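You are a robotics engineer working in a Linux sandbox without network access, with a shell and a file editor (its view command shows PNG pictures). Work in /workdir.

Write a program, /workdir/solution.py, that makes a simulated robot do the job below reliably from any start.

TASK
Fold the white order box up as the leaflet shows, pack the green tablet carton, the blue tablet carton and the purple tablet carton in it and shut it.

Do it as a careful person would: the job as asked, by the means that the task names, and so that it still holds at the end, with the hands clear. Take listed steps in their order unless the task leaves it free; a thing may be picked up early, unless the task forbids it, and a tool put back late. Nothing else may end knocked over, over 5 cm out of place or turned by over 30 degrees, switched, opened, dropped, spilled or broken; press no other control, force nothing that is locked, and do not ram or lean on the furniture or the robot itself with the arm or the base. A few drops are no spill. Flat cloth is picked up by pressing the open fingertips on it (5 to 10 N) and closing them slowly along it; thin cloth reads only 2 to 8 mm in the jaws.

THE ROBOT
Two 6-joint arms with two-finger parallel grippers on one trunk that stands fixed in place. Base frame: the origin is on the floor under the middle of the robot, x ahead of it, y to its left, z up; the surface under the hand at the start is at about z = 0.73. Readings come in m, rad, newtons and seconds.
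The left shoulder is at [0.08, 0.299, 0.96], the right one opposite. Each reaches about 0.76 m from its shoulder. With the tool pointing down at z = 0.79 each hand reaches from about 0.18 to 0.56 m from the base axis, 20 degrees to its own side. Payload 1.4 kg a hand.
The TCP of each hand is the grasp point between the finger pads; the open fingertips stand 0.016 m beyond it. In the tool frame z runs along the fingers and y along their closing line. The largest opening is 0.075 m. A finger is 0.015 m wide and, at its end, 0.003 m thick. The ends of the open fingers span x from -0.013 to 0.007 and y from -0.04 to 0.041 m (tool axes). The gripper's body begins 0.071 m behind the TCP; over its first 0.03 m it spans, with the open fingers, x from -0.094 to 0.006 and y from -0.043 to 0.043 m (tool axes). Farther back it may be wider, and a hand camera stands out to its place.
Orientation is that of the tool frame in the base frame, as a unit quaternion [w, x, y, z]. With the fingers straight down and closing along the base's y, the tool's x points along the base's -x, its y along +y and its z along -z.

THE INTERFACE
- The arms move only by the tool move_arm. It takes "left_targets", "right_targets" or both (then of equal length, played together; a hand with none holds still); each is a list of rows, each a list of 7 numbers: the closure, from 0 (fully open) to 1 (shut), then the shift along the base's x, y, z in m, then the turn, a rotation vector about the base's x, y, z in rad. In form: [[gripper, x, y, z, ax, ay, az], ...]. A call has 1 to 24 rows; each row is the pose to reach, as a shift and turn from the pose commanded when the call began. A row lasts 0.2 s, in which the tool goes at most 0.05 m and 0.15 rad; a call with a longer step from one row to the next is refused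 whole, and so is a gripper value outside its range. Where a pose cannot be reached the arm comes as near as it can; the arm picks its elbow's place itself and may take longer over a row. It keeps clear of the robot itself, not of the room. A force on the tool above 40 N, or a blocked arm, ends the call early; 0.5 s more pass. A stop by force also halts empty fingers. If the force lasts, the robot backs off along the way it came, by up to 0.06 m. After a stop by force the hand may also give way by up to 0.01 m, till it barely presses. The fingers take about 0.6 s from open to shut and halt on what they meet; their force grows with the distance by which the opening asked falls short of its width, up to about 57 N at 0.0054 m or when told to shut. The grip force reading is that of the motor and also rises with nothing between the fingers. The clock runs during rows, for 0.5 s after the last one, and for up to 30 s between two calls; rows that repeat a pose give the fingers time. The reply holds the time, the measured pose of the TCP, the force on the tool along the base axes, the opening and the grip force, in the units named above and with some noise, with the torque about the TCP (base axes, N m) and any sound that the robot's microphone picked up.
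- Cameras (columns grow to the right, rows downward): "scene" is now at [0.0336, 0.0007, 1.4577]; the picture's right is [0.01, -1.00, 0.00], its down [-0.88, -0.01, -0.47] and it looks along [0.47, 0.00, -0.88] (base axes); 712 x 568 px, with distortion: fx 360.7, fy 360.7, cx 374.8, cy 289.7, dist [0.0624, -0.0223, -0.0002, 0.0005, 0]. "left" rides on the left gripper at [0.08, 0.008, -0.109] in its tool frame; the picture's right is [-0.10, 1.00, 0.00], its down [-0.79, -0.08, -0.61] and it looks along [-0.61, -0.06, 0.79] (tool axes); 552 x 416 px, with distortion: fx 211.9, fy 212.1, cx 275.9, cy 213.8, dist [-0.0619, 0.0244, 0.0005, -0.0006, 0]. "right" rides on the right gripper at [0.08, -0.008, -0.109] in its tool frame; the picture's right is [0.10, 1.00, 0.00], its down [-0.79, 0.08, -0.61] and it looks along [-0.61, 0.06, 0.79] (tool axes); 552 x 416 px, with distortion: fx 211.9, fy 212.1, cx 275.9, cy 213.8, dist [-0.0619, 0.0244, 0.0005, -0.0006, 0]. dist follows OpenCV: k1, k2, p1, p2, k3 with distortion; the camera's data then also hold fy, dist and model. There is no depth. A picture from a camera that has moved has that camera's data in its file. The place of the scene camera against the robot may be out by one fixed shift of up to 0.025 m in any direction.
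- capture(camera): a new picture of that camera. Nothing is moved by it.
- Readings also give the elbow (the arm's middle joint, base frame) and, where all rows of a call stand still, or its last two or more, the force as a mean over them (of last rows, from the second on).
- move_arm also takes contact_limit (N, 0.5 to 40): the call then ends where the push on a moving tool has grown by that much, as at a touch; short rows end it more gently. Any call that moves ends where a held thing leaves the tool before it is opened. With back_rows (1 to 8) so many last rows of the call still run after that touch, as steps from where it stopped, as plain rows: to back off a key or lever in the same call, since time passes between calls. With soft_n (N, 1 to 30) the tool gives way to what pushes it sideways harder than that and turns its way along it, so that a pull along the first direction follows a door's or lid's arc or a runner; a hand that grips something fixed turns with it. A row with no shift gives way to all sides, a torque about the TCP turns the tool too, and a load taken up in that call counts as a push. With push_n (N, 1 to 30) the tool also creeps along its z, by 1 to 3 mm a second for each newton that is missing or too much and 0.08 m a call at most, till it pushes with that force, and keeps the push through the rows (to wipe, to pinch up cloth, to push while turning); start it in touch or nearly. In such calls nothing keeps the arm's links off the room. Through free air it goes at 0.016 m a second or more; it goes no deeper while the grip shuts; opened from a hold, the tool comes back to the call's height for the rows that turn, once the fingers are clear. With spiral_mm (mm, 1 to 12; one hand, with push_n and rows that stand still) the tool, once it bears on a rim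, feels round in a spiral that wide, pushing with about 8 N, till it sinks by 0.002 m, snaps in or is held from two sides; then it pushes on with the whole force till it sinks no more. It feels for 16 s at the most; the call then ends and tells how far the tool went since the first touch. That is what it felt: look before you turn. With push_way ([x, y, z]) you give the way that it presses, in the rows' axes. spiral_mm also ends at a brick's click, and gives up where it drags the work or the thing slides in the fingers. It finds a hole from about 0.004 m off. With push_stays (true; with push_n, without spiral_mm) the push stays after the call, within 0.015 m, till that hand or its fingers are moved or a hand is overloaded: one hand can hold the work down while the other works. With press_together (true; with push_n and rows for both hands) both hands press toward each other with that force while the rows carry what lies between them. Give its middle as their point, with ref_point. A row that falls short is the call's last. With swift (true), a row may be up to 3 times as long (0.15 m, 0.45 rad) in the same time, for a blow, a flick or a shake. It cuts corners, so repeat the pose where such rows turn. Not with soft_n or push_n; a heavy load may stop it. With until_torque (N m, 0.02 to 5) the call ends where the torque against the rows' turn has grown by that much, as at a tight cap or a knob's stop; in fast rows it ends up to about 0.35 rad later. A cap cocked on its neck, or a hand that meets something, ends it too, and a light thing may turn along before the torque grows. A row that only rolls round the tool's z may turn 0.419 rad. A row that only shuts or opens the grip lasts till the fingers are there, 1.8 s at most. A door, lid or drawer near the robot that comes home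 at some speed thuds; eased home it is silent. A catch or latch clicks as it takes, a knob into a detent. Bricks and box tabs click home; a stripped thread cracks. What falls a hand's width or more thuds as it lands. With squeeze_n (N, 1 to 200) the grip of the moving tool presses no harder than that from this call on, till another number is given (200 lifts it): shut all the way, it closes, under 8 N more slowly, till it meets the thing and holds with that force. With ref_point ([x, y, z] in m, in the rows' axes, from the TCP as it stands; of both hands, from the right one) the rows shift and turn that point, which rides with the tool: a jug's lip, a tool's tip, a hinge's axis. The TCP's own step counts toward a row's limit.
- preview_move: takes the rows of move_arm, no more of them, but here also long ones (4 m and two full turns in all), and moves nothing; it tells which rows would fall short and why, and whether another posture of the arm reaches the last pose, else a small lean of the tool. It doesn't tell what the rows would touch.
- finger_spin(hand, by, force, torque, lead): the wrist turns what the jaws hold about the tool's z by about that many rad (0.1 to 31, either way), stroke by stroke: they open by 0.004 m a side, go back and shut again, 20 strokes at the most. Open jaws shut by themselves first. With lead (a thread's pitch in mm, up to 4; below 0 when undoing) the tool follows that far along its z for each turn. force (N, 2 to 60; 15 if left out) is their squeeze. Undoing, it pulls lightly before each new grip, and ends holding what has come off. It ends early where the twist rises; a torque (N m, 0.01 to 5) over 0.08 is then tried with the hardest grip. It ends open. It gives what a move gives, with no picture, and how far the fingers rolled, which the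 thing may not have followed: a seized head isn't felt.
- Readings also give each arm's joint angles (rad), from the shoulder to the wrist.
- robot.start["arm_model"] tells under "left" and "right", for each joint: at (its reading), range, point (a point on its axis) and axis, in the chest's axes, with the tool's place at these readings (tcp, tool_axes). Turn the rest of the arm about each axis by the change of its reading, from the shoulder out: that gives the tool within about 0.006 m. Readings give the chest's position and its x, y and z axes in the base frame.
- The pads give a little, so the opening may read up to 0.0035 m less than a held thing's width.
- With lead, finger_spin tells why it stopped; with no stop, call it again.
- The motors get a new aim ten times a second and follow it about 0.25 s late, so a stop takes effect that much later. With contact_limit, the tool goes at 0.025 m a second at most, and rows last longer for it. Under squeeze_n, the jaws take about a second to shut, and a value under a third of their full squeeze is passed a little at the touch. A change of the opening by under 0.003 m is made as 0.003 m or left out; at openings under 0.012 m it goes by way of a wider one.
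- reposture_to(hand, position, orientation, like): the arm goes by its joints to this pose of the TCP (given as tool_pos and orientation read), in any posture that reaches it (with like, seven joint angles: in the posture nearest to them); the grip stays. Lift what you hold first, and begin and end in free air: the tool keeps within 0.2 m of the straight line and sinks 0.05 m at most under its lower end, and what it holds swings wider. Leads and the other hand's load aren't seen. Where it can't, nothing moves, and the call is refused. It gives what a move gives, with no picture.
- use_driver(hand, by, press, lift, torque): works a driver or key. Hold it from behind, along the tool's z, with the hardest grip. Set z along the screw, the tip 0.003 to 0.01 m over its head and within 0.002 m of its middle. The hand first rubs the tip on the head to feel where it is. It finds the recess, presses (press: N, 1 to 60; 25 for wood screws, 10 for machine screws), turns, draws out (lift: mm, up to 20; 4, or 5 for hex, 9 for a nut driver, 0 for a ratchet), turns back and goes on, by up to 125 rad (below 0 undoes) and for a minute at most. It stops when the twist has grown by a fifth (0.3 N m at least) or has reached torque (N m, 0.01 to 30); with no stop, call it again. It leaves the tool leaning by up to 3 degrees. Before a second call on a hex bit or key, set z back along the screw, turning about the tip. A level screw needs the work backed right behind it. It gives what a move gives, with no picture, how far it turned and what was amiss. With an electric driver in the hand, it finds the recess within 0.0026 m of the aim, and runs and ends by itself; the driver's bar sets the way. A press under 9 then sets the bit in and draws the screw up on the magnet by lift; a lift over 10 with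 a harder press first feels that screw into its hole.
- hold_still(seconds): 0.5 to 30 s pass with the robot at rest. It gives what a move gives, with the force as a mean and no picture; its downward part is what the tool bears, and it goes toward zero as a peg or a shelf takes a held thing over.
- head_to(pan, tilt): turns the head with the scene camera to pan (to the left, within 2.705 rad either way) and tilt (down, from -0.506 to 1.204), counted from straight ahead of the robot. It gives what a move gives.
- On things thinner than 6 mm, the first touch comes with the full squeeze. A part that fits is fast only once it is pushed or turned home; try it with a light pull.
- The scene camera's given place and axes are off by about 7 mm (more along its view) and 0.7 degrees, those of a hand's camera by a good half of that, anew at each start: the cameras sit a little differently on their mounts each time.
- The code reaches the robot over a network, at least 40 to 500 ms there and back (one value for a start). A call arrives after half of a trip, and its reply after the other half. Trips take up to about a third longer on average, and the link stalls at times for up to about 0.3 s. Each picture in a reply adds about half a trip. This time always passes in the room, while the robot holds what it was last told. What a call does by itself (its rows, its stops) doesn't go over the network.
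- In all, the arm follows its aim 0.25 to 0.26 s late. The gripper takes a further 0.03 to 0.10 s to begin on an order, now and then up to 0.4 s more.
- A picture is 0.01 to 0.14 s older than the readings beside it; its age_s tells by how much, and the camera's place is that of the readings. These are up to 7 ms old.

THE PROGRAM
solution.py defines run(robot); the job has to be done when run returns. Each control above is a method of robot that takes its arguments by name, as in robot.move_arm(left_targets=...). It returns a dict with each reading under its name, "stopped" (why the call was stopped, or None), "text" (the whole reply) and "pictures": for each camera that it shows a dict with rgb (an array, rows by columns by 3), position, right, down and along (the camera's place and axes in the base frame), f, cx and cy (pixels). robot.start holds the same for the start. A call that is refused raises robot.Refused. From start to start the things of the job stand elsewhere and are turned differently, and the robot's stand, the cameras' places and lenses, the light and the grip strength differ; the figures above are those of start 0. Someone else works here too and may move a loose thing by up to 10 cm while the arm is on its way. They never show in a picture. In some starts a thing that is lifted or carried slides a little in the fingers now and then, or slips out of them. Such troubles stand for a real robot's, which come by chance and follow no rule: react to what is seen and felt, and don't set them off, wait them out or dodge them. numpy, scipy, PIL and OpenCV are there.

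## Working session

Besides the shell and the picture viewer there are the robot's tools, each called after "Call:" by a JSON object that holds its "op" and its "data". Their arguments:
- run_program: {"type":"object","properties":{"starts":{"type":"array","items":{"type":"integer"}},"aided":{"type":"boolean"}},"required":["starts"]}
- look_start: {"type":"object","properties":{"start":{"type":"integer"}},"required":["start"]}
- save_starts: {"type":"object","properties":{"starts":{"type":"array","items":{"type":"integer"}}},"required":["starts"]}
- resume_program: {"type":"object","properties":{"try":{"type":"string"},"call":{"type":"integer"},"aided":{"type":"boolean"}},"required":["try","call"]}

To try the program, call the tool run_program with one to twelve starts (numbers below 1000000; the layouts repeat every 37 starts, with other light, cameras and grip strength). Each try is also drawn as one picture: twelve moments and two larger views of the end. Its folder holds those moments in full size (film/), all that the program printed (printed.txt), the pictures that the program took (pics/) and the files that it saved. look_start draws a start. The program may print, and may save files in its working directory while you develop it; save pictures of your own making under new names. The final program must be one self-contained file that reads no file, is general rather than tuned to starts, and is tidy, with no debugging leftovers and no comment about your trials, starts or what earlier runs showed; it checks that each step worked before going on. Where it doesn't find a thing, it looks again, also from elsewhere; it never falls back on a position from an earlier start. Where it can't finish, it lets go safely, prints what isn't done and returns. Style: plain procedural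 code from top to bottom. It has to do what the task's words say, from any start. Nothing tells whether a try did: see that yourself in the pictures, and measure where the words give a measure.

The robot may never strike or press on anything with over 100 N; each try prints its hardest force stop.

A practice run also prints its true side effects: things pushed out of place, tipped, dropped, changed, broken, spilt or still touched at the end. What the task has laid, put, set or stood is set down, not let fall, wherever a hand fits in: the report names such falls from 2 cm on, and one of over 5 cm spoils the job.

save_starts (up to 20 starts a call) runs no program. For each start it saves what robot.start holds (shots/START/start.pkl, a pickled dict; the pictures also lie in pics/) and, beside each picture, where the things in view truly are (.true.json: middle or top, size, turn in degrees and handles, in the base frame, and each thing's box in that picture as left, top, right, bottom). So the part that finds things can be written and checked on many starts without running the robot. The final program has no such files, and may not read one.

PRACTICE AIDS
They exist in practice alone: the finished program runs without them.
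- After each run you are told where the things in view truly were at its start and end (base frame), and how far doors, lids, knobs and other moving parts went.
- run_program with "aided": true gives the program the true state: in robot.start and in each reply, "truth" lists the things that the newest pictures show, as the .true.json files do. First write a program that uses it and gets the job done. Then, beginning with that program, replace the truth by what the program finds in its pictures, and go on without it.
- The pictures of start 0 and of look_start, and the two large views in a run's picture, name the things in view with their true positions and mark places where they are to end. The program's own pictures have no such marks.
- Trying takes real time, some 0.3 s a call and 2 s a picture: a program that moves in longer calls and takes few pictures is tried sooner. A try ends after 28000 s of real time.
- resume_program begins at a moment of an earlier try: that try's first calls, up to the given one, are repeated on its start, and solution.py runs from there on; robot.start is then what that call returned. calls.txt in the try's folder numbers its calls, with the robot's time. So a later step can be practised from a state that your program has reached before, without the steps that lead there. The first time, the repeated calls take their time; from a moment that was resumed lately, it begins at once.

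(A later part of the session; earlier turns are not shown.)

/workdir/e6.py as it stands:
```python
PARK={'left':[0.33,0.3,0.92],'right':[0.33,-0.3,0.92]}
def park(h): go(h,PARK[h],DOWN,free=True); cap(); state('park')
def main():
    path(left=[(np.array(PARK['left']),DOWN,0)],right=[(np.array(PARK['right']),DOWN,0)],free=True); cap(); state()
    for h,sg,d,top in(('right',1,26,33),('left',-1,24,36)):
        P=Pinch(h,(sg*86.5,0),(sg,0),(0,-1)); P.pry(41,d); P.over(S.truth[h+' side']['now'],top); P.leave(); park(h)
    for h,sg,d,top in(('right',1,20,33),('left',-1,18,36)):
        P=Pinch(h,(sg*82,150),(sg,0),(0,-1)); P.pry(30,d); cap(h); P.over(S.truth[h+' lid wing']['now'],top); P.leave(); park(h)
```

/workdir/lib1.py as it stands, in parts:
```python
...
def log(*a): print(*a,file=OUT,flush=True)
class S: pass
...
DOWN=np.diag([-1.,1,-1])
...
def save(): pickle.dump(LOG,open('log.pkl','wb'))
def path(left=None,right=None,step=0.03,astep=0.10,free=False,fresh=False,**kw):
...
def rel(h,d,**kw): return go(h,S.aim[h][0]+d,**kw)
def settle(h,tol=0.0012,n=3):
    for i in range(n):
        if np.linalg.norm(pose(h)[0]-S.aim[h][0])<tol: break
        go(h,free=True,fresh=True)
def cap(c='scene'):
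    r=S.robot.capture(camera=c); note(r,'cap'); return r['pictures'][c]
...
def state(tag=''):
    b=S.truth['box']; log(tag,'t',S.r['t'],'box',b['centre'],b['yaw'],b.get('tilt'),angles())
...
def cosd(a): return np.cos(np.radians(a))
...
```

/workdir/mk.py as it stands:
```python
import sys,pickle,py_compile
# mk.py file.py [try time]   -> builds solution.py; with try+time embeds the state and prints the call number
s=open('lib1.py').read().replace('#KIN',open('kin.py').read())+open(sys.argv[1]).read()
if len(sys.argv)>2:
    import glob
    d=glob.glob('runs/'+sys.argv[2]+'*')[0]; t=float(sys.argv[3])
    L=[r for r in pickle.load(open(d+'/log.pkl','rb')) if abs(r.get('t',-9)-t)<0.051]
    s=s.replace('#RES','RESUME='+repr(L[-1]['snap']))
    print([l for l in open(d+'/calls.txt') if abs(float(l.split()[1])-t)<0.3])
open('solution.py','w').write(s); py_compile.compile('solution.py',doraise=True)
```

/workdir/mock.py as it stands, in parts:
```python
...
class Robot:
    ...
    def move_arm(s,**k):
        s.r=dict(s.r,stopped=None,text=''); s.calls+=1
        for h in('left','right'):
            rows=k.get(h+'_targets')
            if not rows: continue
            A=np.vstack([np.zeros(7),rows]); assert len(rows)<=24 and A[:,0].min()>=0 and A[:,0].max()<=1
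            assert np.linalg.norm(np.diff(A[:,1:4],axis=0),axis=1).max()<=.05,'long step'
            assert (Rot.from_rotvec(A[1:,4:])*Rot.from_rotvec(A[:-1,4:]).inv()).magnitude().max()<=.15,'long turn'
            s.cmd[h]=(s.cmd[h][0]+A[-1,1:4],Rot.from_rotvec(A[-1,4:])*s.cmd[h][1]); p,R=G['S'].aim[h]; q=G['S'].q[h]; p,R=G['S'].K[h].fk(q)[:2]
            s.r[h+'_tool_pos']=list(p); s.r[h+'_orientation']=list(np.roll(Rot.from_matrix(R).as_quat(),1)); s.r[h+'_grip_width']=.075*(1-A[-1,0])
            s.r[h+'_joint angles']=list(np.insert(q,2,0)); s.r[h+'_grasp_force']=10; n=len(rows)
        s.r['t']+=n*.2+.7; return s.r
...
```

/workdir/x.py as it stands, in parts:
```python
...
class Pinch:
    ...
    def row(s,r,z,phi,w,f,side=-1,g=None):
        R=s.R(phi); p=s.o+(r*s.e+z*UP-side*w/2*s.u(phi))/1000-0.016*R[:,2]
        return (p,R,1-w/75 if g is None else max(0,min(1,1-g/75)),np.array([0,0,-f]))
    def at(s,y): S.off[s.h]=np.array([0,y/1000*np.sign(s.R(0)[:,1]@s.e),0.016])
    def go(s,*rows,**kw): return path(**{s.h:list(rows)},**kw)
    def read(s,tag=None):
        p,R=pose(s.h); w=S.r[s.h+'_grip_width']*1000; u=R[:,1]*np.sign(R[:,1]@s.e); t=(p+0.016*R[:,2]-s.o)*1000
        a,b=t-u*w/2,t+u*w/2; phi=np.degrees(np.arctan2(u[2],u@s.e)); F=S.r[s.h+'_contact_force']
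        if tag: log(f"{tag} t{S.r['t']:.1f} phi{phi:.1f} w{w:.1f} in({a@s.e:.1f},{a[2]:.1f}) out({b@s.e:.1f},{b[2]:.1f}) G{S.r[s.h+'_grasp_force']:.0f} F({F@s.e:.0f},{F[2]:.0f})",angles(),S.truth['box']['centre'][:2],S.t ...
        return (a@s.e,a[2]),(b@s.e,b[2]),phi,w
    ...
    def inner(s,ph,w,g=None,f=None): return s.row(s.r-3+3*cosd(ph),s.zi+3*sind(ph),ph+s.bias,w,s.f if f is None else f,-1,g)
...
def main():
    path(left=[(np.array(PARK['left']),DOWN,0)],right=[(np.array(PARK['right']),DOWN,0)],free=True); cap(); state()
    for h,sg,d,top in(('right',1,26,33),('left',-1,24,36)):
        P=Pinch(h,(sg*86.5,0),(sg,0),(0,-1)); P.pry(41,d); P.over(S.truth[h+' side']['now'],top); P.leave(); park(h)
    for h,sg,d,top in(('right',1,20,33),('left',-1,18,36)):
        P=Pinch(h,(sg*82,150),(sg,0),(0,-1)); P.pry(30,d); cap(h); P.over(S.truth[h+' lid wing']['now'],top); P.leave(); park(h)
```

View /workdir/pics/ov.png

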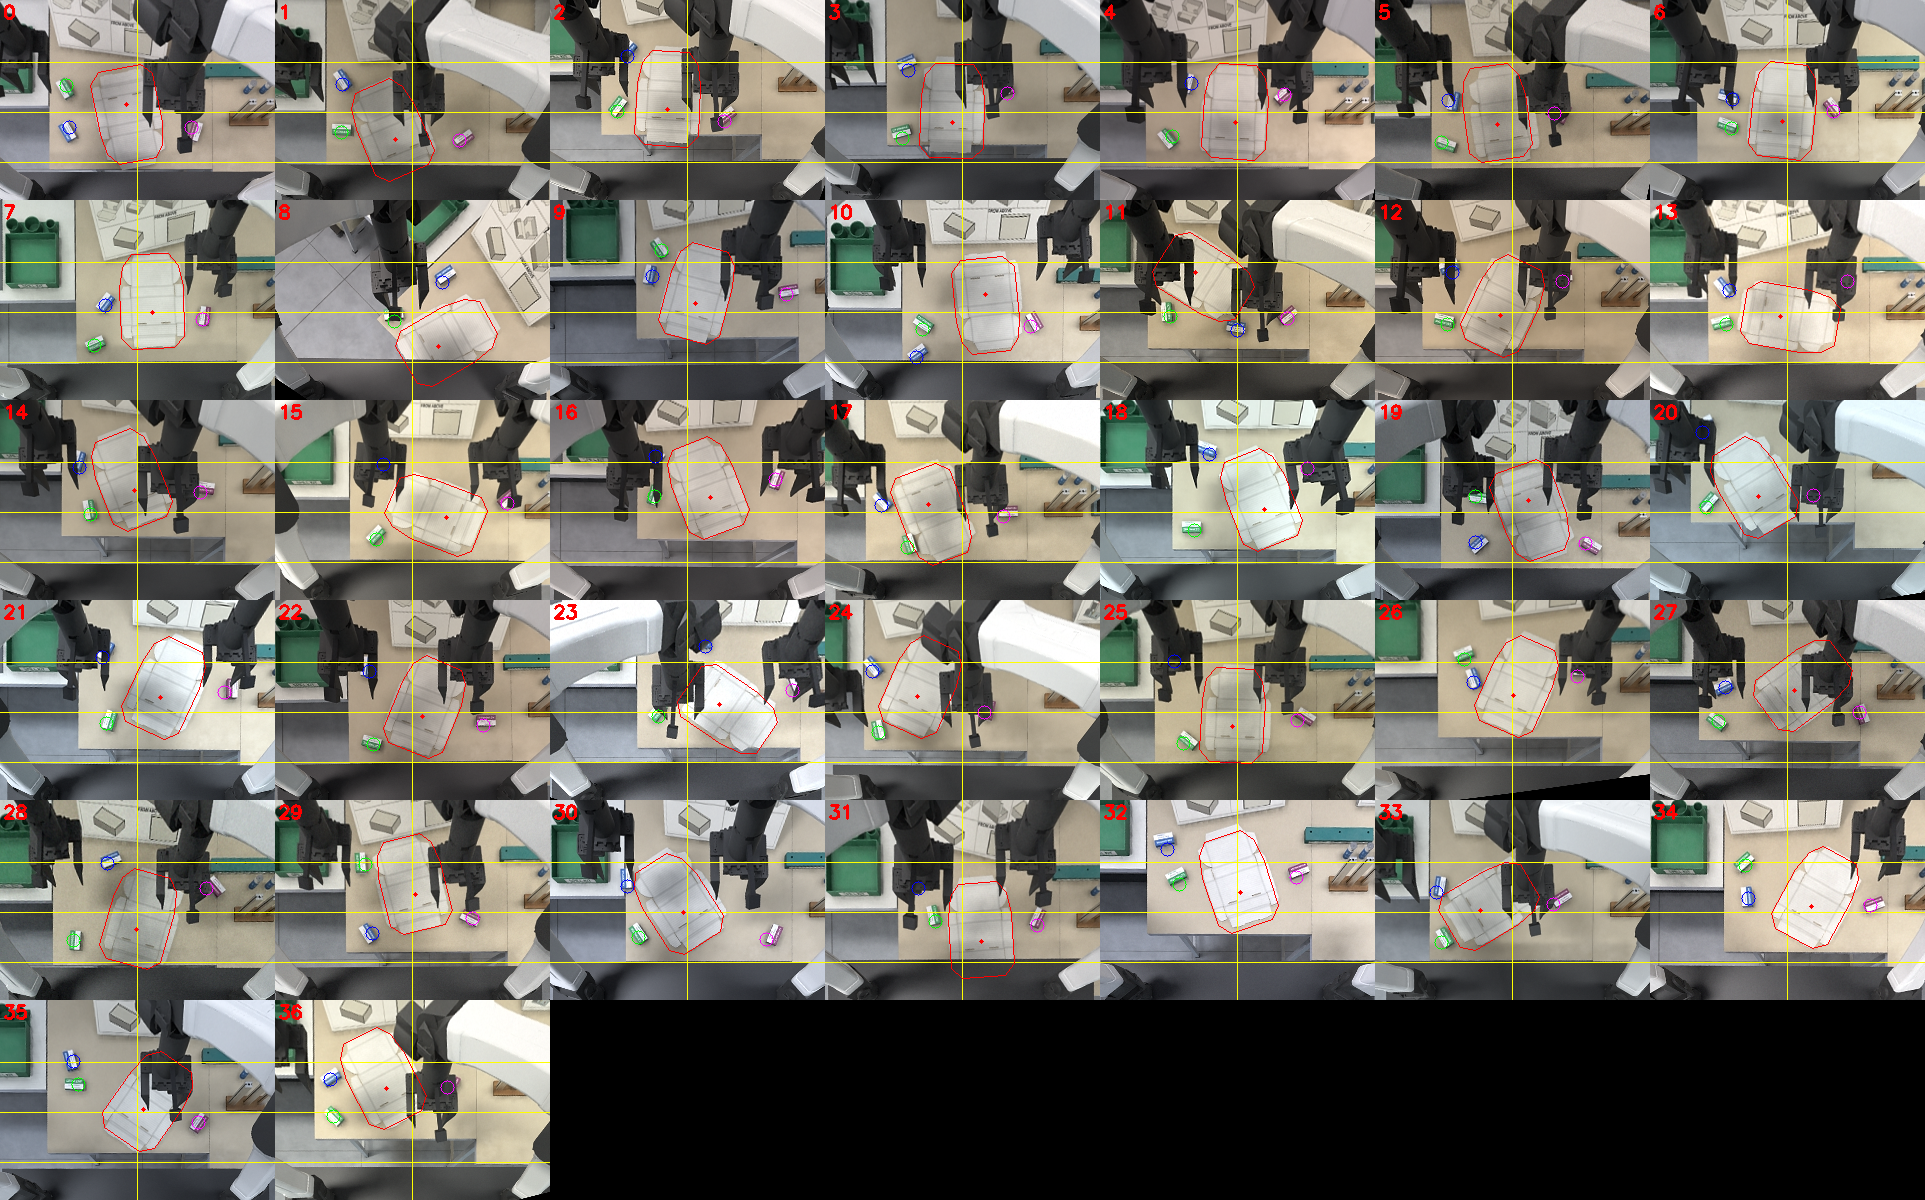

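```bash
cd /workdir
sed -i 's/(0,-1)); P.pry(41/(0,-1),14); P.pry(41/; s/(0,-1)); P.pry(30/(0,-1),25); P.pry(30/' e6.py; sed -i "s/text='')/text='t:')/" mock.py
cat ops2.py e6.py > x.py; python3 mk.py x.py; python3 mock.py 4 "right side=28" "left side=28" "right lid wing=28" "left lid wing=28" 2>&1 | tail -2; tail -1 /tmp/mock/log.txt
```

```text
                                                                                                    ^^^^^^^^^^^^^^^^^^^^^^^^^^^^^^^^^
RuntimeError: unreachable
UNREACH right [ 0.4991 -0.0527  0.7501] [0.69 1.53 0.3  1.33 2.27 0.62] 0.00019304730315511387
```

```bash
cd /workdir; sed -i 's/(0,-1),25); P.pry(30/(0,-1),30); P.pry(30/; s/sg\*82,150/sg*82,140/' e6.py
cat ops2.py e6.py > x.py; python3 mk.py x.py; python3 mock.py 4 "right side=28" "left side=28" "right lid wing=28" "left lid wing=28" 2>&1 | tail -2; tail -1 /tmp/mock/log.txt
```

```text
mock ok 93 calls 148 s
park t 147.69999999999996 box [0.359, 0.01, 0.731] -93.0 0 Rs=28 Ls=28 Rw=28 Lw=28
```

Call:
{"op": "run_program", "data": {"starts": [4], "aided": true}}

```text
start 4: the program ran to its end; ended at 161 s after 130 calls; force stops 0; side effects: none; picture: runs/018_start4/film.png
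truly, at the start (base frame, m): white order box middle [0.359, 0.01, 0.731], turned -93.0 degrees; green tablet carton middle [0.303, 0.261, 0.738], turned -142.0 degrees; white order box inside top [0.361, 0.01, 0.733], turned -93.0 degrees; blue tablet carton middle [0.516, 0.186, 0.738], turned -15.0 degrees; purple tablet carton middle [0.472, -0.189, 0.738], turned 132.0 degrees; white order box right front ear middle [0.275, -0.093, 0.731], turned to -0.0 degrees (shut 90.0, open 0.0); white order box right side middle [0.354, -0.097, 0.731], turned to 0.0 degrees (shut 90.0, open 0.0); white order box right back ear middle [0.43, -0.1, 0.731], turned to 0.0 degrees (shut 90.0, open 0.0); white order box front wall middle [0.282, 0.014, 0.731], turned to -0.0 degrees (shut 90.0, open 0.0); white order box wall top middle [0.258, 0.015, 0.731], turned to -0.0 degrees (shut 90.0, open 0.0); white order box inner wall middle [0.234, 0.016, 0.731], turned to 0.0 degrees (shut 90.0, open 0.0); white order box back wall middle [0.436, 0.006, 0.731], turned to -0.0 degrees (shut 90.0, open 0.0); white order box left front ear middle [0.286, 0.121, 0.731], turned to -0.0 degrees (shut 90.0, open 0.0); white order box left side middle [0.364, 0.117, 0.731], turned to 0.0 degrees (shut 90.0, open 0.0); white order box right lid wing middle [0.506, -0.094, 0.731], turned to 0.0 degrees (shut 90.0, open 0.0); white order box lid middle [0.508, 0.003, 0.731], turned to -0.0 degrees (shut 90.0, open 0.0)
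truly, at the end (base frame, m): white order box middle [0.358, 0.015, 0.732], turned -93.0 degrees; green tablet carton middle [0.303, 0.261, 0.738], turned -142.0 degrees; white order box inside top [0.36, 0.015, 0.733], turned -93.0 degrees; blue tablet carton middle [0.516, 0.186, 0.738], turned -15.0 degrees; purple tablet carton middle [0.472, -0.189, 0.738], turned 132.0 degrees; grooved post middle [0.393, -0.374, 0.794], turned -90.0 degrees; grooved post middle [0.393, -0.43, 0.794], turned -90.0 degrees; grooved post middle [0.393, -0.486, 0.794], turned -90.0 degrees; peg board middle [0.393, -0.43, 0.744], turned -90.0 degrees; white order box left front ear middle [0.284, 0.126, 0.735], turned to 0.1 degrees (shut 90.0, open 0.0); white order box left side middle [0.363, 0.122, 0.735], turned to 9.7 degrees (shut 90.0, open 0.0); battery middle [0.503, -0.423, 0.755], turned -90.0 degrees; white order box right side middle [0.353, -0.091, 0.737], turned to 15.3 degrees (shut 90.0, open 0.0); white order box left back ear middle [0.439, 0.118, 0.735], turned to 0.5 degrees (shut 90.0, open 0.0); white order box right front ear middle [0.274, -0.087, 0.737], turned to 0.0 degrees (shut 90.0, open 0.0); white order box right back ear middle [0.43, -0.094, 0.737], turned to 0.0 degrees (shut 90.0, open 0.0)
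truly, parts that move: white order box right front ear turns from 90 (shut) to 0 (open) degrees: -0 at the start, -0 to -0 on the way, 0 at the end; white order box right side turns from 90 (shut) to 0 (open) degrees: 0 at the start, 0 to 32.7 on the way, 15.3 at the end; white order box right back ear turns from 90 (shut) to 0 (open) degrees: 0 at the start, 0 to 0.1 on the way, 0 at the end; white order box front wall turns from 90 (shut) to 0 (open) degrees: -0 at the start, -0 to 0.1 on the way, 0.1 at the end; white order box wall top turns from 90 (shut) to 0 (open) degrees: -0 at the start, -0 to -0 on the way, -0 at the end; white order box inner wall turns from 90 (shut) to 0 (open) degrees: 0 at the start, 0 to 0 on the way, -0 at the end; white order box back wall turns from 90 (shut) to 0 (open) degrees: -0 at the start, -0.2 to 0.3 on the way, -0.2 at the end; white order box left front ear turns from 90 (shut) to 0 (open) degrees: -0 at the start, -0 to 0.1 on the way, 0.1 at the end
```

```bash
cd /workdir; cat $(ls -d runs/* | tail -1)/log.txt | grep -v '^ *\[' | cut -c1-150
```

```text
 t 2.0 box [0.359, 0.01, 0.731] -93.0 0 
down t10.6 phi-6.8 w74.8 in(-26.1,8.2) out(48.1,-0.6) G0 F(-0,24)  [0.359, 0.01] -93.0 0
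inner t12.1 phi3.0 w74.8 in(-26.0,-0.2) out(48.7,3.8) G0 F(3,21)  [0.359, 0.01] -93.0 0
level t13.1 phi0.9 w74.8 in(-25.1,-0.1) out(49.7,1.1) G0 F(-4,20)  [0.359, 0.01] -93.0 0
level t13.8 phi0.2 w74.6 in(-24.7,0.4) out(49.9,0.6) G0 F(-6,21)  [0.358, 0.01] -93.0 0
level t14.6 phi0.1 w74.6 in(-24.5,0.4) out(50.1,0.5) G0 F(-5,19)  [0.358, 0.01] -93.0 0
level t15.4 phi-0.4 w74.5 in(-24.3,1.0) out(50.2,0.4) G0 F(-4,20)  [0.358, 0.01] -93.0 0
close t16.4 phi0.9 w65.2 in(-16.1,-0.5) out(49.1,0.6) G0 F(4,26)  [0.358, 0.01] -93.0 0
close2 t17.1 phi0.9 w64.0 in(-16.7,-0.4) out(47.2,0.7) G8 F(5,27)  [0.358, 0.009] -93.0 0
lift t20.2 phi13.8 w52.6 in(-16.4,3.3) out(34.6,15.9) G0 F(0,22) Rs=2 [0.358, 0.009] -93.0 0
lift t22.6 phi31.2 w48.4 in(-19.2,7.6) out(22.3,32.7) G0 F(1,23) Rs=2 [0.358, 0.009] -93.0 0
back t24.7 phi2.3 w74.9 in(-14.3,-0.4) out(60.5,2.5) G0 F(-0,20) Rs=2 [0.358, 0.009] -93.0 0
fold t25.7 phi2.0 w64.0 in(-15.5,-0.4) out(48.5,1.9) G6 F(3,24) Rs=2 [0.358, 0.008] -93.0 0
fold t27.4 phi12.1 w61.5 in(-14.7,2.5) out(45.4,15.3) G12 F(3,23) Rs=18 [0.358, 0.008] -93.0 0
fold t28.6 phi22.3 w58.0 in(-14.5,5.1) out(39.2,27.1) G3 F(2,24) Rs=33 [0.358, 0.008] -93.0 0
fold t30.2 phi32.9 w54.5 in(-14.0,7.9) out(31.7,37.5) G0 F(1,23) Rs=15 [0.358, 0.008] -93.0 0
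shut t31.2 phi33.3 w37.2 in(-14.4,8.0) out(16.6,28.4) G0 F(2,24) Rs=15 [0.358, 0.008] -93.0 0
shut t32.2 phi33.2 w24.6 in(-14.1,8.4) out(6.4,21.8) G0 F(2,23) Rs=15 [0.358, 0.007] -93.0 0
shut t33.8 phi33.2 w16.2 in(-13.8,8.4) out(-0.3,17.2) G0 F(3,23) Rs=15 [0.358, 0.007] -93.0 0
shut t34.7 phi33.6 w12.0 in(-14.0,8.7) out(-4.0,15.4) G0 F(2,23) Rs=15 [0.358, 0.007] -93.0 0
shut t35.7 phi33.4 w6.9 in(-13.7,8.9) out(-7.9,12.7) G0 F(1,24) Rs=15 [0.358, 0.007] -93.0 0
held t35.7 phi33.4 w6.9 in(-13.7,8.9) out(-7.9,12.7) G0 F(1,24) Rs=15 [0.358, 0.007] -93.0 0
open t37.5 phi34.0 w54.0 in(-12.1,8.3) out(32.7,38.5) G0 F(-1,21) Rs=15 [0.358, 0.007] -93.0 0
left t40.5 phi33.5 w55.2 in(-12.7,75.5) out(33.3,106.0) G0 F(0,-2) Rs=15 [0.358, 0.007] -93.0 0
park t 42.9 box [0.358, 0.007, 0.731] -93.0 0 Rs=15
down t51.1 phi-6.9 w74.8 in(-27.5,8.2) out(46.8,-0.9) G0 F(-0,23) Rs=15 [0.358, 0.007] -93.0 0
inner t52.7 phi3.1 w74.8 in(-26.0,0.8) out(48.7,4.8) G0 F(2,20) Rs=15 [0.358, 0.007] -93.0 0
level t53.6 phi-0.7 w74.9 in(-24.5,0.7) out(50.4,-0.2) G0 F(-2,17) Rs=15 [0.358, 0.007] -93.0 0
level t54.4 phi-0.7 w74.9 in(-24.5,0.7) out(50.4,-0.2) G0 F(-3,17) Rs=15 [0.358, 0.007] -93.0 0
level t55.2 phi-1.0 w74.8 in(-24.3,1.0) out(50.5,-0.4) G0 F(-4,17) Rs=15 [0.358, 0.007] -93.0 0
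close t56.2 phi-0.6 w64.5 in(-20.4,0.3) out(44.1,-0.3) G4 F(3,22) Rs=15 Ls=1 [0.357, 0.009] -93.0 0
lift t58.7 phi14.8 w60.1 in(-18.5,2.3) out(39.6,17.7) G4 F(1,20) Rs=15 Ls=24 [0.357, 0.009] -93.0 0
lift t61.1 phi32.7 w48.3 in(-18.5,4.4) out(22.2,30.5) G0 F(2,20) Rs=15 Ls=10 [0.357, 0.009] -93.0 0
back t63.3 phi3.5 w74.8 in(-14.0,1.3) out(60.7,5.9) G0 F(1,17) Rs=15 Ls=10 [0.357, 0.009] -93.0 0
fold t64.3 phi3.0 w61.7 in(-14.3,0.7) out(47.3,3.9) G0 F(2,22) Rs=15 Ls=10 [0.357, 0.01] -93.0 0
fold t65.4 phi14.1 w61.5 in(-15.7,2.3) out(43.9,17.4) G0 F(2,21) Rs=15 Ls=10 [0.357, 0.01] -93.0 0
fold t66.6 phi25.3 w57.5 in(-17.1,3.7) out(34.9,28.3) G0 F(3,20) Rs=15 Ls=10 [0.357, 0.01] -93.0 0
fold t68.0 phi36.3 w53.3 in(-17.9,4.6) out(25.1,36.2) G0 F(2,20) Rs=15 Ls=10 [0.357, 0.01] -93.0 0
shut t69.0 phi36.8 w35.8 in(-18.1,5.0) out(10.6,26.4) G0 F(3,21) Rs=15 Ls=10 [0.357, 0.01] -93.0 0
shut t70.6 phi36.4 w23.2 in(-17.7,4.7) out(0.9,18.5) G0 F(2,20) Rs=15 Ls=10 [0.357, 0.011] -93.0 0
shut t71.6 phi36.4 w18.9 in(-17.8,4.9) out(-2.6,16.1) G0 F(3,21) Rs=15 Ls=10 [0.357, 0.011] -93.0 0
shut t72.6 phi36.8 w10.9 in(-17.5,5.0) out(-8.8,11.6) G0 F(3,21) Rs=15 Ls=10 [0.357, 0.011] -93.0 0
shut t73.5 phi36.8 w8.1 in(-17.7,5.0) out(-11.2,9.8) G0 F(3,20) Rs=15 Ls=10 [0.357, 0.011] -93.0 0
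held t73.5 phi36.8 w8.1 in(-17.7,5.0) out(-11.2,9.8) G0 F(3,20) Rs=15 Ls=10 [0.357, 0.011] -93.0 0
open t75.4 phi36.8 w54.0 in(-16.0,5.1) out(27.3,37.5) G0 F(-1,18) Rs=15 Ls=10 [0.357, 0.011] -93.0 0
left t78.4 phi36.9 w55.2 in(-15.5,78.0) out(28.7,111.2) G0 F(-0,-0) Rs=15 Ls=10 [0.357, 0.011] -93.0 0
park t 80.6 box [0.357, 0.011, 0.731] -93.0 0 Rs=15 Ls=10
down t89.2 phi-7.5 w58.9 in(-25.2,6.5) out(33.2,-1.2) G0 F(1,25) Rs=15 Ls=10 Rw=-1 [0.357, 0.011] -93.0 0
inner t90.9 phi3.7 w58.9 in(-25.7,-1.7) out(33.0,2.0) G0 F(1,21) Rs=15 Ls=10 [0.357, 0.011] -93.0 0
level t91.9 phi2.4 w58.9 in(-23.8,-2.5) out(35.0,-0.0) G0 F(-2,19) Rs=15 Ls=10 [0.357, 0.011] -93.0 0
level t92.6 phi2.0 w58.9 in(-23.5,-2.3) out(35.4,-0.3) G0 F(-3,20) Rs=15 Ls=10 Rw=-1 [0.357, 0.011] -93.0 0
level t93.4 phi1.4 w58.9 in(-23.7,-1.9) out(35.2,-0.5) G0 F(-2,22) Rs=15 Ls=10 Rw=-1 [0.357, 0.011] -93.0 0
level t94.2 phi0.8 w58.9 in(-23.6,-1.6) out(35.3,-0.8) G0 F(-3,21) Rs=15 Ls=10 Rw=-1 [0.357, 0.011] -93.0 0
close t95.1 phi1.9 w48.9 in(-14.8,-2.4) out(34.1,-0.8) G0 F(0,24) Rs=15 Ls=10 Rw=-1 [0.357, 0.011] -93.0 0
close2 t96.0 phi2.4 w42.6 in(-10.2,-1.8) out(32.3,0.0) G6 F(1,24) Rs=15 Ls=10 [0.357, 0.011] -93.0 0
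lift t98.6 phi14.6 w33.0 in(-8.0,1.8) out(23.9,10.2) G0 F(2,23) Rs=15 Ls=10 [0.357, 0.011] -93.0 0
lift t101.1 phi32.0 w28.8 in(-11.5,6.3) out(12.9,21.6) G0 F(2,23) Rs=15 Ls=10 [0.357, 0.011] -93.0 0
back t103.2 phi1.9 w74.3 in(-6.8,-2.7) out(67.4,-0.2) G0 F(3,20) Rs=15 Ls=10 Rw=1 [0.357, 0.011] -93.0 0
fold t104.3 phi4.2 w61.3 in(-7.3,-2.1) out(53.9,2.4) G0 F(3,24) Rs=15 Ls=10 Rw=1 [0.357, 0.011] -93.0 0
fold t105.5 phi13.3 w40.5 in(-7.3,1.5) out(32.1,10.8) G0 F(0,21) Rs=15 Ls=10 Rw=1 [0.357, 0.011] -93.0 0
fold t106.9 phi23.1 w40.0 in(-9.2,3.9) out(27.6,19.6) G0 F(1,23) Rs=15 Ls=10 Rw=1 [0.357, 0.011] -93.0 0
fold t108.1 phi32.9 w35.8 in(-10.8,6.4) out(19.3,25.8) G0 F(2,23) Rs=15 Ls=10 Rw=1 [0.357, 0.011] -93.0 0
shut t109.0 phi33.4 w35.7 in(-11.5,6.5) out(18.3,26.1) G0 F(2,23) Rs=15 Ls=10 Rw=1 [0.357, 0.011] -93.0 0
shut t110.2 phi33.4 w23.2 in(-11.2,6.6) out(8.2,19.4) G0 F(1,23) Rs=15 Ls=10 Rw=1 [0.357, 0.01] -93.0 0
shut t111.2 phi33.7 w19.0 in(-11.0,6.9) out(4.8,17.4) G0 F(2,24) Rs=15 Ls=10 Rw=1 [0.357, 0.01] -93.0 0
shut t112.2 phi33.5 w10.9 in(-10.6,7.1) out(-1.5,13.1) G0 F(1,23) Rs=15 Ls=10 Rw=1 [0.357, 0.01] -93.0 0
shut t113.1 phi33.7 w7.8 in(-10.6,7.3) out(-4.1,11.6) G0 F(1,23) Rs=15 Ls=10 Rw=1 [0.357, 0.01] -93.0 0
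held t113.1 phi33.7 w7.8 in(-10.6,7.3) out(-4.1,11.6) G0 F(1,23) Rs=15 Ls=10 Rw=1 [0.357, 0.01] -93.0 0
open t115.0 phi33.5 w54.2 in(-8.4,6.2) out(36.8,36.2) G0 F(-0,22) Rs=15 Ls=10 Rw=1 [0.357, 0.01] -93.0 0
left t118.1 phi34.9 w55.4 in(-5.8,69.0) out(39.6,100.7) G0 F(1,-0) Rs=15 Ls=10 Rw=1 [0.357, 0.01] -93.0 0
park t 120.7 box [0.357, 0.01, 0.732] -93.0 0 Rs=15 Ls=10 Rw=1
down t129.5 phi-6.6 w58.0 in(-21.3,2.8) out(36.3,-3.9) G0 F(0,24) Rs=15 Ls=10 Rw=1 [0.357, 0.01] -93.0 0
inner t131.0 phi3.0 w58.0 in(-22.2,-1.0) out(35.7,2.0) G0 F(1,24) Rs=15 Ls=10 Rw=1 [0.357, 0.01] -93.0 0
level t132.2 phi-1.3 w58.1 in(-19.7,-1.3) out(38.4,-2.7) G0 F(-2,19) Rs=15 Ls=10 Rw=1 [0.357, 0.01] -93.0 0
level t133.0 phi-1.7 w58.0 in(-19.1,-1.5) out(38.8,-3.2) G0 F(-3,20) Rs=15 Ls=10 Rw=1 [0.356, 0.01] -93.0 0
level t133.8 phi-1.9 w57.8 in(-18.9,-1.5) out(38.9,-3.4) G0 F(-3,19) Rs=15 Ls=10 Rw=1 [0.356, 0.01] -93.0 0
level t134.6 phi-2.9 w57.8 in(-18.6,-0.8) out(39.1,-3.7) G0 F(-3,21) Rs=15 Ls=10 Rw=1 [0.356, 0.01] -93.0 0
close t135.6 phi-1.7 w46.6 in(-10.0,-3.1) out(36.6,-4.4) G0 F(3,26) Rs=15 Ls=10 Rw=1 [0.357, 0.012] -93.0 0
close2 t136.3 phi-1.7 w45.1 in(-10.5,-3.4) out(34.6,-4.7) G8 F(2,27) Rs=15 Ls=10 Rw=1 [0.357, 0.013] -93.0 0
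lift t138.9 phi11.7 w36.4 in(-9.2,0.2) out(26.4,7.6) G0 F(0,23) Rs=15 Ls=10 Rw=1 [0.357, 0.013] -93.0 0
lift t141.3 phi29.2 w32.3 in(-11.6,2.6) out(16.6,18.4) G0 F(1,22) Rs=15 Ls=10 Rw=1 [0.357, 0.013] -93.0 0
back t143.5 phi-0.7 w74.8 in(-7.9,-0.8) out(66.9,-1.6) G0 F(-1,18) Rs=15 Ls=10 Rw=1 [0.357, 0.013] -93.0 0
fold t144.7 phi0.6 w63.8 in(-8.6,-3.2) out(55.2,-2.6) G0 F(5,26) Rs=15 Ls=10 Rw=1 [0.357, 0.014] -93.0 0
fold t145.9 phi11.5 w43.3 in(-8.6,0.0) out(33.8,8.7) G0 F(-0,24) Rs=15 Ls=10 Rw=1 [0.357, 0.014] -93.0 0
fold t147.1 phi22.2 w39.5 in(-8.8,1.7) out(27.8,16.6) G0 F(-0,23) Rs=15 Ls=10 Rw=1 [0.357, 0.014] -93.0 0
fold t148.3 phi33.4 w39.2 in(-10.6,2.9) out(22.1,24.4) G0 F(1,23) Rs=15 Ls=10 Rw=1 [0.357, 0.014] -93.0 0
shut t149.2 phi33.4 w35.0 in(-11.3,2.6) out(17.9,21.9) G0 F(1,23) Rs=15 Ls=10 Rw=1 [0.357, 0.015] -93.0 0
shut t150.4 phi33.5 w23.7 in(-10.8,3.1) out(8.9,16.1) G0 F(-2,21) Rs=15 Ls=10 Rw=1 [0.357, 0.015] -93.0 0
shut t151.4 phi33.8 w18.8 in(-10.6,3.0) out(5.0,13.4) G0 F(0,23) Rs=15 Ls=10 Rw=1 [0.358, 0.015] -93.0 0
shut t152.4 phi33.9 w10.6 in(-10.3,3.2) out(-1.5,9.1) G0 F(1,22) Rs=15 Ls=10 Rw=1 [0.358, 0.015] -93.0 0
shut t153.8 phi34.3 w7.6 in(-10.0,3.1) out(-3.8,7.4) G0 F(1,22) Rs=15 Ls=10 Rw=1 [0.358, 0.015] -93.0 0
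held t153.8 phi34.3 w7.6 in(-10.0,3.1) out(-3.8,7.4) G0 F(1,22) Rs=15 Ls=10 Rw=1 [0.358, 0.015] -93.0 0
open t155.7 phi32.9 w53.9 in(-9.7,3.5) out(35.6,32.8) G0 F(-0,18) Rs=15 Ls=10 Rw=1 Lw=1 [0.358, 0.015] -93.0 0
left t158.6 phi32.8 w55.0 in(-12.6,77.7) out(33.6,107.5) G0 F(0,-1) Rs=15 Ls=10 Rw=1 Lw=1 [0.358, 0.015] -93.0 0
park t 161.2 box [0.358, 0.015, 0.732] -93.0 0 Rs=15 Ls=10 Rw=1 Lw=1
```

```bash
cd /workdir; cat > e9.py <<'E'
PARK={'left':[0.33,0.3,0.92],'right':[0.33,-0.3,0.92]}
def trial(h,sg,hinge,y,L,name,lean,mode,f,W=72):
    s=Pinch(h,(sg*hinge,y),(sg,0),(0,-1),lean); s.at(W/2); th=lambda:round(S.truth[name]['now']); G=lambda:round(S.r[h+'_grasp_force'])
    s.go(s.row(L+7,25,-7,W,0,1),free=True,squeeze_n=200); s.go(s.row(L+7,6,-7,W,0,1),free=True); settle(h)
    s.go(s.row(L+7,0,-7,W,1,1),step=0.005); s.go(s.row(L-6,0,-7,W,1,1),step=0.004); r=s.read()[1][0]
    s.at(0); s.go(s.row(r,0,-7,W,f,1)); a,b,phi,w=s.read(); zo=b[1]; out=[f'r{r:.0f} zo{zo:.1f}']
    for c in np.arange(-5,6,1.):
        s.go(s.row(r,0,c,W,f,1)); a,b,p2,w=s.read()
        if p2-phi<0.5 and c>-5 or b[1]>zo+1.3: break
        phi=p2
    out.append(f'c{c:.0f} phi{p2:.1f} zi{a[1]:.1f} zo{b[1]:.1f}'); s.r=a[0]; s.zi=a[1]; s.bias=c; s.f=f; s.at(-W/4)
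    s.go(s.inner(0,W-4)); out.append(f'G{G()} zo{s.read()[1][1]:.1f}'); s.at(-W/2+4)
    if mode=='pos': s.go(*[s.inner(p,W-4-3.1*k) for k,p in enumerate((0.5,2,4.5,7,9.5,12),1) for _ in(0,1)])
    elif mode[0]=='c': s.go(*[s.inner(p,W-5,g=W-20) for p in(1,2,4,6,8,10,12)],squeeze_n=int(mode[1:]))
    else:
        for p in(1,4,8,12): s.go(s.inner(p,W-5,g=W-20),squeeze_n=int(mode[1:]),astep=0.04); out.append(f'{th()}/{G()}')
    w=s.read()[3]; log(name,'lean',lean,mode,f,'|',*out,'| TH',th(),'G',G(),f'w{w:.0f}')
    s.go(s.inner(12,75),s.inner(12,75),squeeze_n=200); s.leave2()
def leave2(s):
    a,b,phi,w=s.read(); s.r=a[0]+3-3*cosd(phi); ph=phi-s.bias
    s.go(s.inner(ph,w),s.inner(ph,w,f=0)); rel(s.h,[0,0,0.025])
Pinch.leave2=leave2
def main():
    path(left=[(np.array(PARK['left']),DOWN,0)],right=[(np.array(PARK['right']),DOWN,0)],free=True); cap(); state()
    for h,sg,hinge,y,L,name,W in(('right',1,86.5,0,41,'right side',72),('right',1,82,140,30,'right lid wing',66),('left',-1,86.5,0,41,'left side',72)):
        for lean,mode in((0,'c8'),(20,'c13'),(20,'pos'),(0,'c13'),(0,'pos'),(20,'s13'),(0,'s13'),(0,'s8')):
            trial(h,sg,hinge,y,L,name,lean,mode,25,W); log('   rest',S.truth[name]['now'])
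        go(h,PARK[h],DOWN,free=True); cap()
E
cat ops2.py e9.py > x.py; python3 mk.py x.py; python3 mock.py 31 "right side=0" "left side=0" "right lid wing=0" 2>&1 | tail -2; tail -1 /tmp/mock/log.txt
```

```text
mock ok 535 calls 627 s
   rest 0.0
```

Call:
{"op": "run_program", "data": {"starts": [31], "aided": true}}

```text
start 31: the program ran to its end; ended at 418 s after 389 calls; force stops 0; side effects: none; picture: runs/019_start31/film.png
truly, at the start (base frame, m): white order box middle [0.286, -0.076, 0.731], turned -86.0 degrees; green tablet carton middle [0.363, 0.108, 0.738], turned -167.0 degrees; white order box inside top [0.287, -0.076, 0.733], turned -86.0 degrees; blue tablet carton middle [0.498, 0.176, 0.738], turned 75.0 degrees; purple tablet carton middle [0.35, -0.298, 0.738], turned 155.0 degrees; white order box right side middle [0.294, -0.183, 0.731], turned to 0.0 degrees (shut 90.0, open 0.0); white order box left side middle [0.278, 0.031, 0.731], turned to 0.0 degrees (shut 90.0, open 0.0); white order box left front ear middle [0.199, 0.024, 0.731], turned to -0.0 degrees (shut 90.0, open 0.0); white order box right back ear middle [0.37, -0.177, 0.731], turned to 0.0 degrees (shut 90.0, open 0.0); white order box right front ear middle [0.215, -0.189, 0.731], turned to -0.0 degrees (shut 90.0, open 0.0); white order box back wall middle [0.363, -0.071, 0.731], turned to -0.0 degrees (shut 90.0, open 0.0); white order box left back ear middle [0.354, 0.036, 0.731], turned to 0.0 degrees (shut 90.0, open 0.0); white order box front wall middle [0.209, -0.082, 0.731], turned to -0.0 degrees (shut 90.0, open 0.0); white order box wall top middle [0.185, -0.084, 0.731], turned to -0.0 degrees (shut 90.0, open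 0.0); white order box inner wall middle [0.161, -0.086, 0.731], turned to -0.0 degrees (shut 90.0, open 0.0); white order box right lid wing middle [0.444, -0.161, 0.731], turned to 0.0 degrees (shut 90.0, open 0.0)
truly, at the end (base frame, m): white order box middle [0.276, -0.057, 0.732], turned -81.0 degrees; green tablet carton middle [0.362, 0.117, 0.738], turned 180.0 degrees; white order box inside top [0.278, -0.057, 0.733], turned -81.0 degrees; blue tablet carton middle [0.498, 0.176, 0.738], turned 75.0 degrees; purple tablet carton middle [0.35, -0.298, 0.738], turned 155.0 degrees; grooved post middle [0.343, -0.474, 0.794], turned -90.0 degrees; white order box right side middle [0.293, -0.163, 0.734], turned to 5.9 degrees (shut 90.0, open 0.0); white order box right back ear middle [0.368, -0.151, 0.734], turned to 0.2 degrees (shut 90.0, open 0.0); white order box right front ear middle [0.215, -0.175, 0.734], turned to 0.0 degrees (shut 90.0, open 0.0); grooved post middle [0.343, -0.53, 0.794], turned -90.0 degrees; white order box right lid wing middle [0.441, -0.129, 0.732], turned to 2.0 degrees (shut 90.0, open 0.0); peg board middle [0.343, -0.53, 0.744], turned -90.0 degrees; white order box left back ear middle [0.335, 0.06, 0.732], turned to 0.4 degrees (shut 90.0, open 0.0); battery middle [0.453, -0.523, 0.755], turned -90.0 degrees; white order box left lid wing middle [0.411, 0.062, 0.732], turned to 0.1 degrees (shut 90.0, open 0.0); grooved post middle [0.343, -0.586, 0.794], turned -90.0 degrees
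truly, parts that move: white order box right side turns from 90 (shut) to 0 (open) degrees: 0 at the start, 0 to 21.6 on the way, 5.9 at the end; white order box left side turns from 90 (shut) to 0 (open) degrees: 0 at the start, -0.1 to 0.3 on the way, -0.1 at the end; white order box left front ear turns from 90 (shut) to 0 (open) degrees: -0 at the start, -0 to 0.4 on the way, 0.3 at the end; white order box right back ear turns from 90 (shut) to 0 (open) degrees: 0 at the start, 0 to 0.3 on the way, 0.2 at the end; white order box right front ear turns from 90 (shut) to 0 (open) degrees: -0 at the start, -0 to -0 on the way, 0 at the end; white order box back wall turns from 90 (shut) to 0 (open) degrees: -0 at the start, -0.2 to 0.4 on the way, -0 at the end; white order box left back ear turns from 90 (shut) to 0 (open) degrees: 0 at the start, 0 to 0.4 on the way, 0.4 at the end; white order box front wall turns from 90 (shut) to 0 (open) degrees: -0 at the start, -0 to 1.1 on the way, 0.6 at the end
```

```bash
cd /workdir; cat $(ls -d runs/* | tail -1)/log.txt | tr '\n' ' ' | sed 's/ \(right\|left\) /\n\1 /g; s/  */ /g' | cut -c1-170
```

```text
 t 2.5 box [0.286, -0.076, 0.731] -86.0 0 
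right side lean 0 c8 25 | r40 zo-0.2 c-2 phi-0.4 zi0.9 zo0.3 G10 zo-0.2 | TH 18 G 6 w68 rest 1.8 STOP None ["right hand out of reach, approached as far as the arm can: ro
right side lean 20 c13 25 | r46 zo30.7 c-4 phi-5.5 zi37.6 zo30.7 G0 zo31.1 | TH 2 G 0 w54 STOP None ["right hand out of reach, approached as far as the arm can: row 2 (ro
right side lean 20 pos 25 | r48 zo40.1 c-4 phi-4.6 zi45.8 zo40.0 G0 zo40.2 | TH 2 G 0 w64 STOP None ["right hand out of reach, approached as far as the arm can: row 1 (ro
right side lean 0 c13 25 | r41 zo-0.1 c-2 phi-0.3 zi0.8 zo0.4 G11 zo-0.2 | TH 20 G 12 w69 rest 3.6
right side lean 0 pos 25 | r43 zo0.1 c-1 phi-0.3 zi0.7 zo0.3 G11 zo0.3 | TH 22 G 15 w52 rest 4.4 STOP None ["right hand out of reach, approached as far as the arm can: ro
right side lean 20 s13 25 | r48 zo31.1 c-4 phi-4.7 zi37.0 zo31.1 G0 zo31.2 4/0 4/0 4/0 4/0 | TH 4 G 0 w53 STOP None ["right hand out of reach, approached as far as the ar
right side lean 0 s13 25 | r44 zo0.1 c-1 phi-0.1 zi0.7 zo0.5 G16 zo-0.3 5/14 10/12 15/10 21/16 | TH 21 G 16 w69 rest 5.2
right side lean 0 s8 25 | r41 zo-0.1 c-1 phi-0.1 zi0.5 zo0.3 G14 zo-0.0 5/7 9/5 14/4 21/3 | TH 21 G 3 w69 rest 5.8
right lid wing lean 0 c8 25 | r31 zo1.0 c-3 phi-0.7 zi0.2 zo-0.6 G8 zo-1.5 | TH 1 G 0 w48 rest 0.6
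right lid wing lean 20 c13 25 | r27 zo-4.2 c-3 phi-0.7 zi-4.2 zo-5.0 G3 zo-7.5 | TH 0 G 0 w47 rest 0.7
right lid wing lean 20 pos 25 | r26 zo-4.1 c-3 phi-0.9 zi-4.1 zo-5.1 G2 zo-7.6 | TH 1 G 0 w43 rest 0.7
right lid wing lean 0 c13 25 | r27 zo1.4 c-1 phi0.9 zi0.8 zo1.8 G4 zo1.3 | TH 0 G 0 w45 rest 0.6
right lid wing lean 0 pos 25 | r27 zo2.1 c-1 phi1.2 zi1.0 zo2.4 G1 zo2.5 | TH 0 G 0 w43 rest 0.6
right lid wing lean 20 s13 25 | r26 zo-2.2 c-2 phi0.8 zi-4.1 zo-3.2 G2 zo-5.6 0/8 0/0 0/0 0/0 | TH 0 G 0 w46 rest 0.6
right lid wing lean 0 s13 25 | r29 zo-0.1 c-3 phi-0.9 zi0.8 zo-0.2 G4 zo-1.3 0/9 2/8 9/15 16/12 | TH 16 G 12 w61 rest 0.7
right lid wing lean 0 s8 25 | r33 zo0.0 c-3 phi-0.8 zi0.8 zo-0.2 G8 zo-1.4 1/8 1/7 8/5 17/6 | TH 17 G 6 w62 rest 2.0 STOP None ["left hand out of reach, approached as far
left side lean 0 c8 25 | r49 zo5.5 c-4 phi-7.0 zi14.3 zo5.5 G0 zo5.7 | TH 0 G 0 w52 STOP None ["left hand out of reach, approached as far as the arm can: row 1 (row 1: th
left side lean 20 c13 25 | r52 zo22.2 c-4 phi-7.2 zi31.2 zo22.2 G0 zo22.8 | TH 0 G 0 w54 STOP None ["left hand out of reach, approached as far as the arm can: row 1 (row 
left side lean 20 pos 25 | r44 zo39.5 c-4 phi-9.1 zi50.7 zo39.4 G0 zo39.7 | TH 0 G 0 w64 STOP None ["left hand out of reach, approached as far as the arm can: row 1 (row 
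left side lean 0 c13 25 | r44 zo2.1 c-4 phi-5.6 zi9.1 zo2.1 G1 zo2.1 | TH 0 G 1 w53 STOP None ["left hand out of reach, approached as far as the arm can: row 1 (row 1: th
left side lean 0 pos 25 | r43 zo2.4 c-4 phi-7.0 zi11.1 zo2.4 G0 zo2.2 | TH 0 G 0 w65 STOP None ["left hand out of reach, approached as far as the arm can: row 2 (row 2: t
left side lean 20 s13 25 | r50 zo27.1 c-4 phi-6.4 zi35.1 zo27.1 G0 zo30.8 0/0 0/0 0/0 0/0 | TH 0 G 0 w53 STOP None ["left hand out of reach, approached as far as the arm 
left side lean 0 s13 25 | r38 zo2.2 c-4 phi-6.4 zi10.1 zo2.1 G0 zo2.1 0/0 0/0 0/0 0/0 | TH 0 G 0 w53 STOP None ["left hand out of reach, approached as far as the arm can:
left side lean 0 s8 25 | r54 zo2.4 c-4 phi-5.5 zi9.3 zo2.4 G0 zo2.5 0/0 0/0 0/0 0/0 | TH 0 G 0 w52 STOP None ["left hand out of reach, approached as far as the arm can: r
```

```bash
cd /workdir; grep -o 'row [0-9]*: [^;]*;' runs/019*/log.txt | sed 's/row [0-9]*: //' | sort | uniq -c; python3 - <<'E'
import pickle,numpy as np
L=pickle.load(open('/workdir/runs/019_start31/log.pkl','rb'))
k=0
for r in L:
    if 'out of reach' in r.get('text',''):
        h='left' if 'left hand out' in r['text'] else 'right'; k+=1
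        if k%9==1: print(h,r['t'],r[h+'_tool_pos'],r[h+'_joint angles'],[l for l in r['text'].split('\n') if 'reach' in l][0][50:200])
E
rm -f pics/ov.png; python3 -c "
from PIL import Image
import glob
fs=sorted(glob.glob('runs/019_start31/film/*'));print(fs)
W=Image.new('RGB',(1400,520))
for i,f in enumerate([fs[1],fs[9]]): W.paste(Image.open(f).resize((700,520)),(700*i,0))
W.save('pics/ov.png')"
```

```text
    120 the arm would meet the robot's body;
right 24.6 [0.2904, -0.1716, 0.779] [0.468, 0.194, 0.0, 2.524, 0.106, 1.611, 0.408] arm can: row 5 (row 5: the arm would meet the robot's body; short by 0.001 m and 0.07 rad)
right 33.1 [0.2933, -0.1727, 0.7823] [0.497, 0.18, 0.0, 2.524, 0.108, 1.672, 0.41] arm can: row 2 (row 2: the arm would meet the robot's body; short by 0.008 m and 0.035 rad)
right 41.4 [0.2836, -0.1729, 0.788] [0.485, 0.131, 0.0, 2.55, 0.133, 1.627, 0.412] arm can: row 1 (row 1: the arm would meet the robot's body; short by 0.009 m and 0.017 rad)
right 91.1 [0.2876, -0.1627, 0.7793] [0.506, 0.206, 0.0, 2.503, 0.131, 1.63, 0.461] arm can: row 1 (row 1: the arm would meet the robot's body; short by 0.015 m and 0.035 rad)
left 310.9 [0.2564, 0.0615, 0.756] [0.73, 0.522, 0.0, 2.168, 0.363, 1.491, 0.876] rm can: row 1 (row 1: the arm would meet the robot's body; short by 0.004 m and 0.0 rad)
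left 320.8 [0.2457, 0.0635, 0.7722] [0.815, 0.365, 0.0, 2.309, 0.278, 1.627, 0.976] rm can: row 3 (row 3: the arm would meet the robot's body; short by 0.001 m and 0.07 rad)
left 329.7 [0.2462, 0.0636, 0.7727] [0.817, 0.363, 0.0, 2.311, 0.278, 1.632, 0.976] rm can: row 1 (row 1: the arm would meet the robot's body; short by 0.018 m and 0.105 rad)
left 338.7 [0.2569, 0.0577, 0.7901] [0.855, 0.278, 0.0, 2.344, 0.239, 1.731, 1.026] rm can: row 1 (row 1: the arm would meet the robot's body; short by 0.019 m and 0.07 rad)
left 354.2 [0.2594, 0.0596, 0.7505] [0.738, 0.559, 0.0, 2.129, 0.386, 1.513, 0.89] rm can: row 1 (row 1: the arm would meet the robot's body; short by 0.009 m and 0.052 rad)
left 369.8 [0.2586, 0.0491, 0.7528] [0.749, 0.555, 0.0, 2.128, 0.363, 1.485, 0.895] rm can: row 2 (row 2: the arm would meet the robot's body; short by 0.01 m and 0.087 rad)
left 378.9 [0.2477, 0.0554, 0.7805] [0.869, 0.328, 0.0, 2.314, 0.271, 1.709, 1.028] rm can: row 2 (row 2: the arm would meet the robot's body; short by 0.008 m and 0.035 rad)
left 395.0 [0.2633, 0.0459, 0.752] [0.757, 0.569, 0.0, 2.1, 0.379, 1.51, 0.908] rm can: row 1 (row 1: the arm would meet the robot's body; short by 0.009 m and 0.035 rad)
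left 404.4 [0.2545, 0.0469, 0.7519] [0.763, 0.576, 0.0, 2.098, 0.408, 1.491, 0.93] rm can: row 1 (row 1: the arm would meet the robot's body; short by 0.01 m and 0.017 rad)
left 412.2 [0.2558, 0.0464, 0.7509] [0.761, 0.578, 0.0, 2.1, 0.401, 1.491, 0.932] rm can: row 1 (row 1: the arm would meet the robot's body; short by 0.014 m and 0.087 rad)
['runs/019_start31/film/00_0s.png', 'runs/019_start31/film/01_19s.png', 'runs/019_start31/film/02_48s.png', 'runs/019_start31/film/03_71s.png', 'runs/019_start31/film/04_93s.png', 'runs/019_start31/film/05_116s.png', 'runs/019_start31/film/06_145s.png', 'runs/019_start31/film/07_181s.png', 'runs/019_start31/film/08_224s.png', 'runs/019_start31/film/09_277s.png', 'runs/019_start31/film/10_357s.png', 'runs/019_start31/film/11_418s.png']
```

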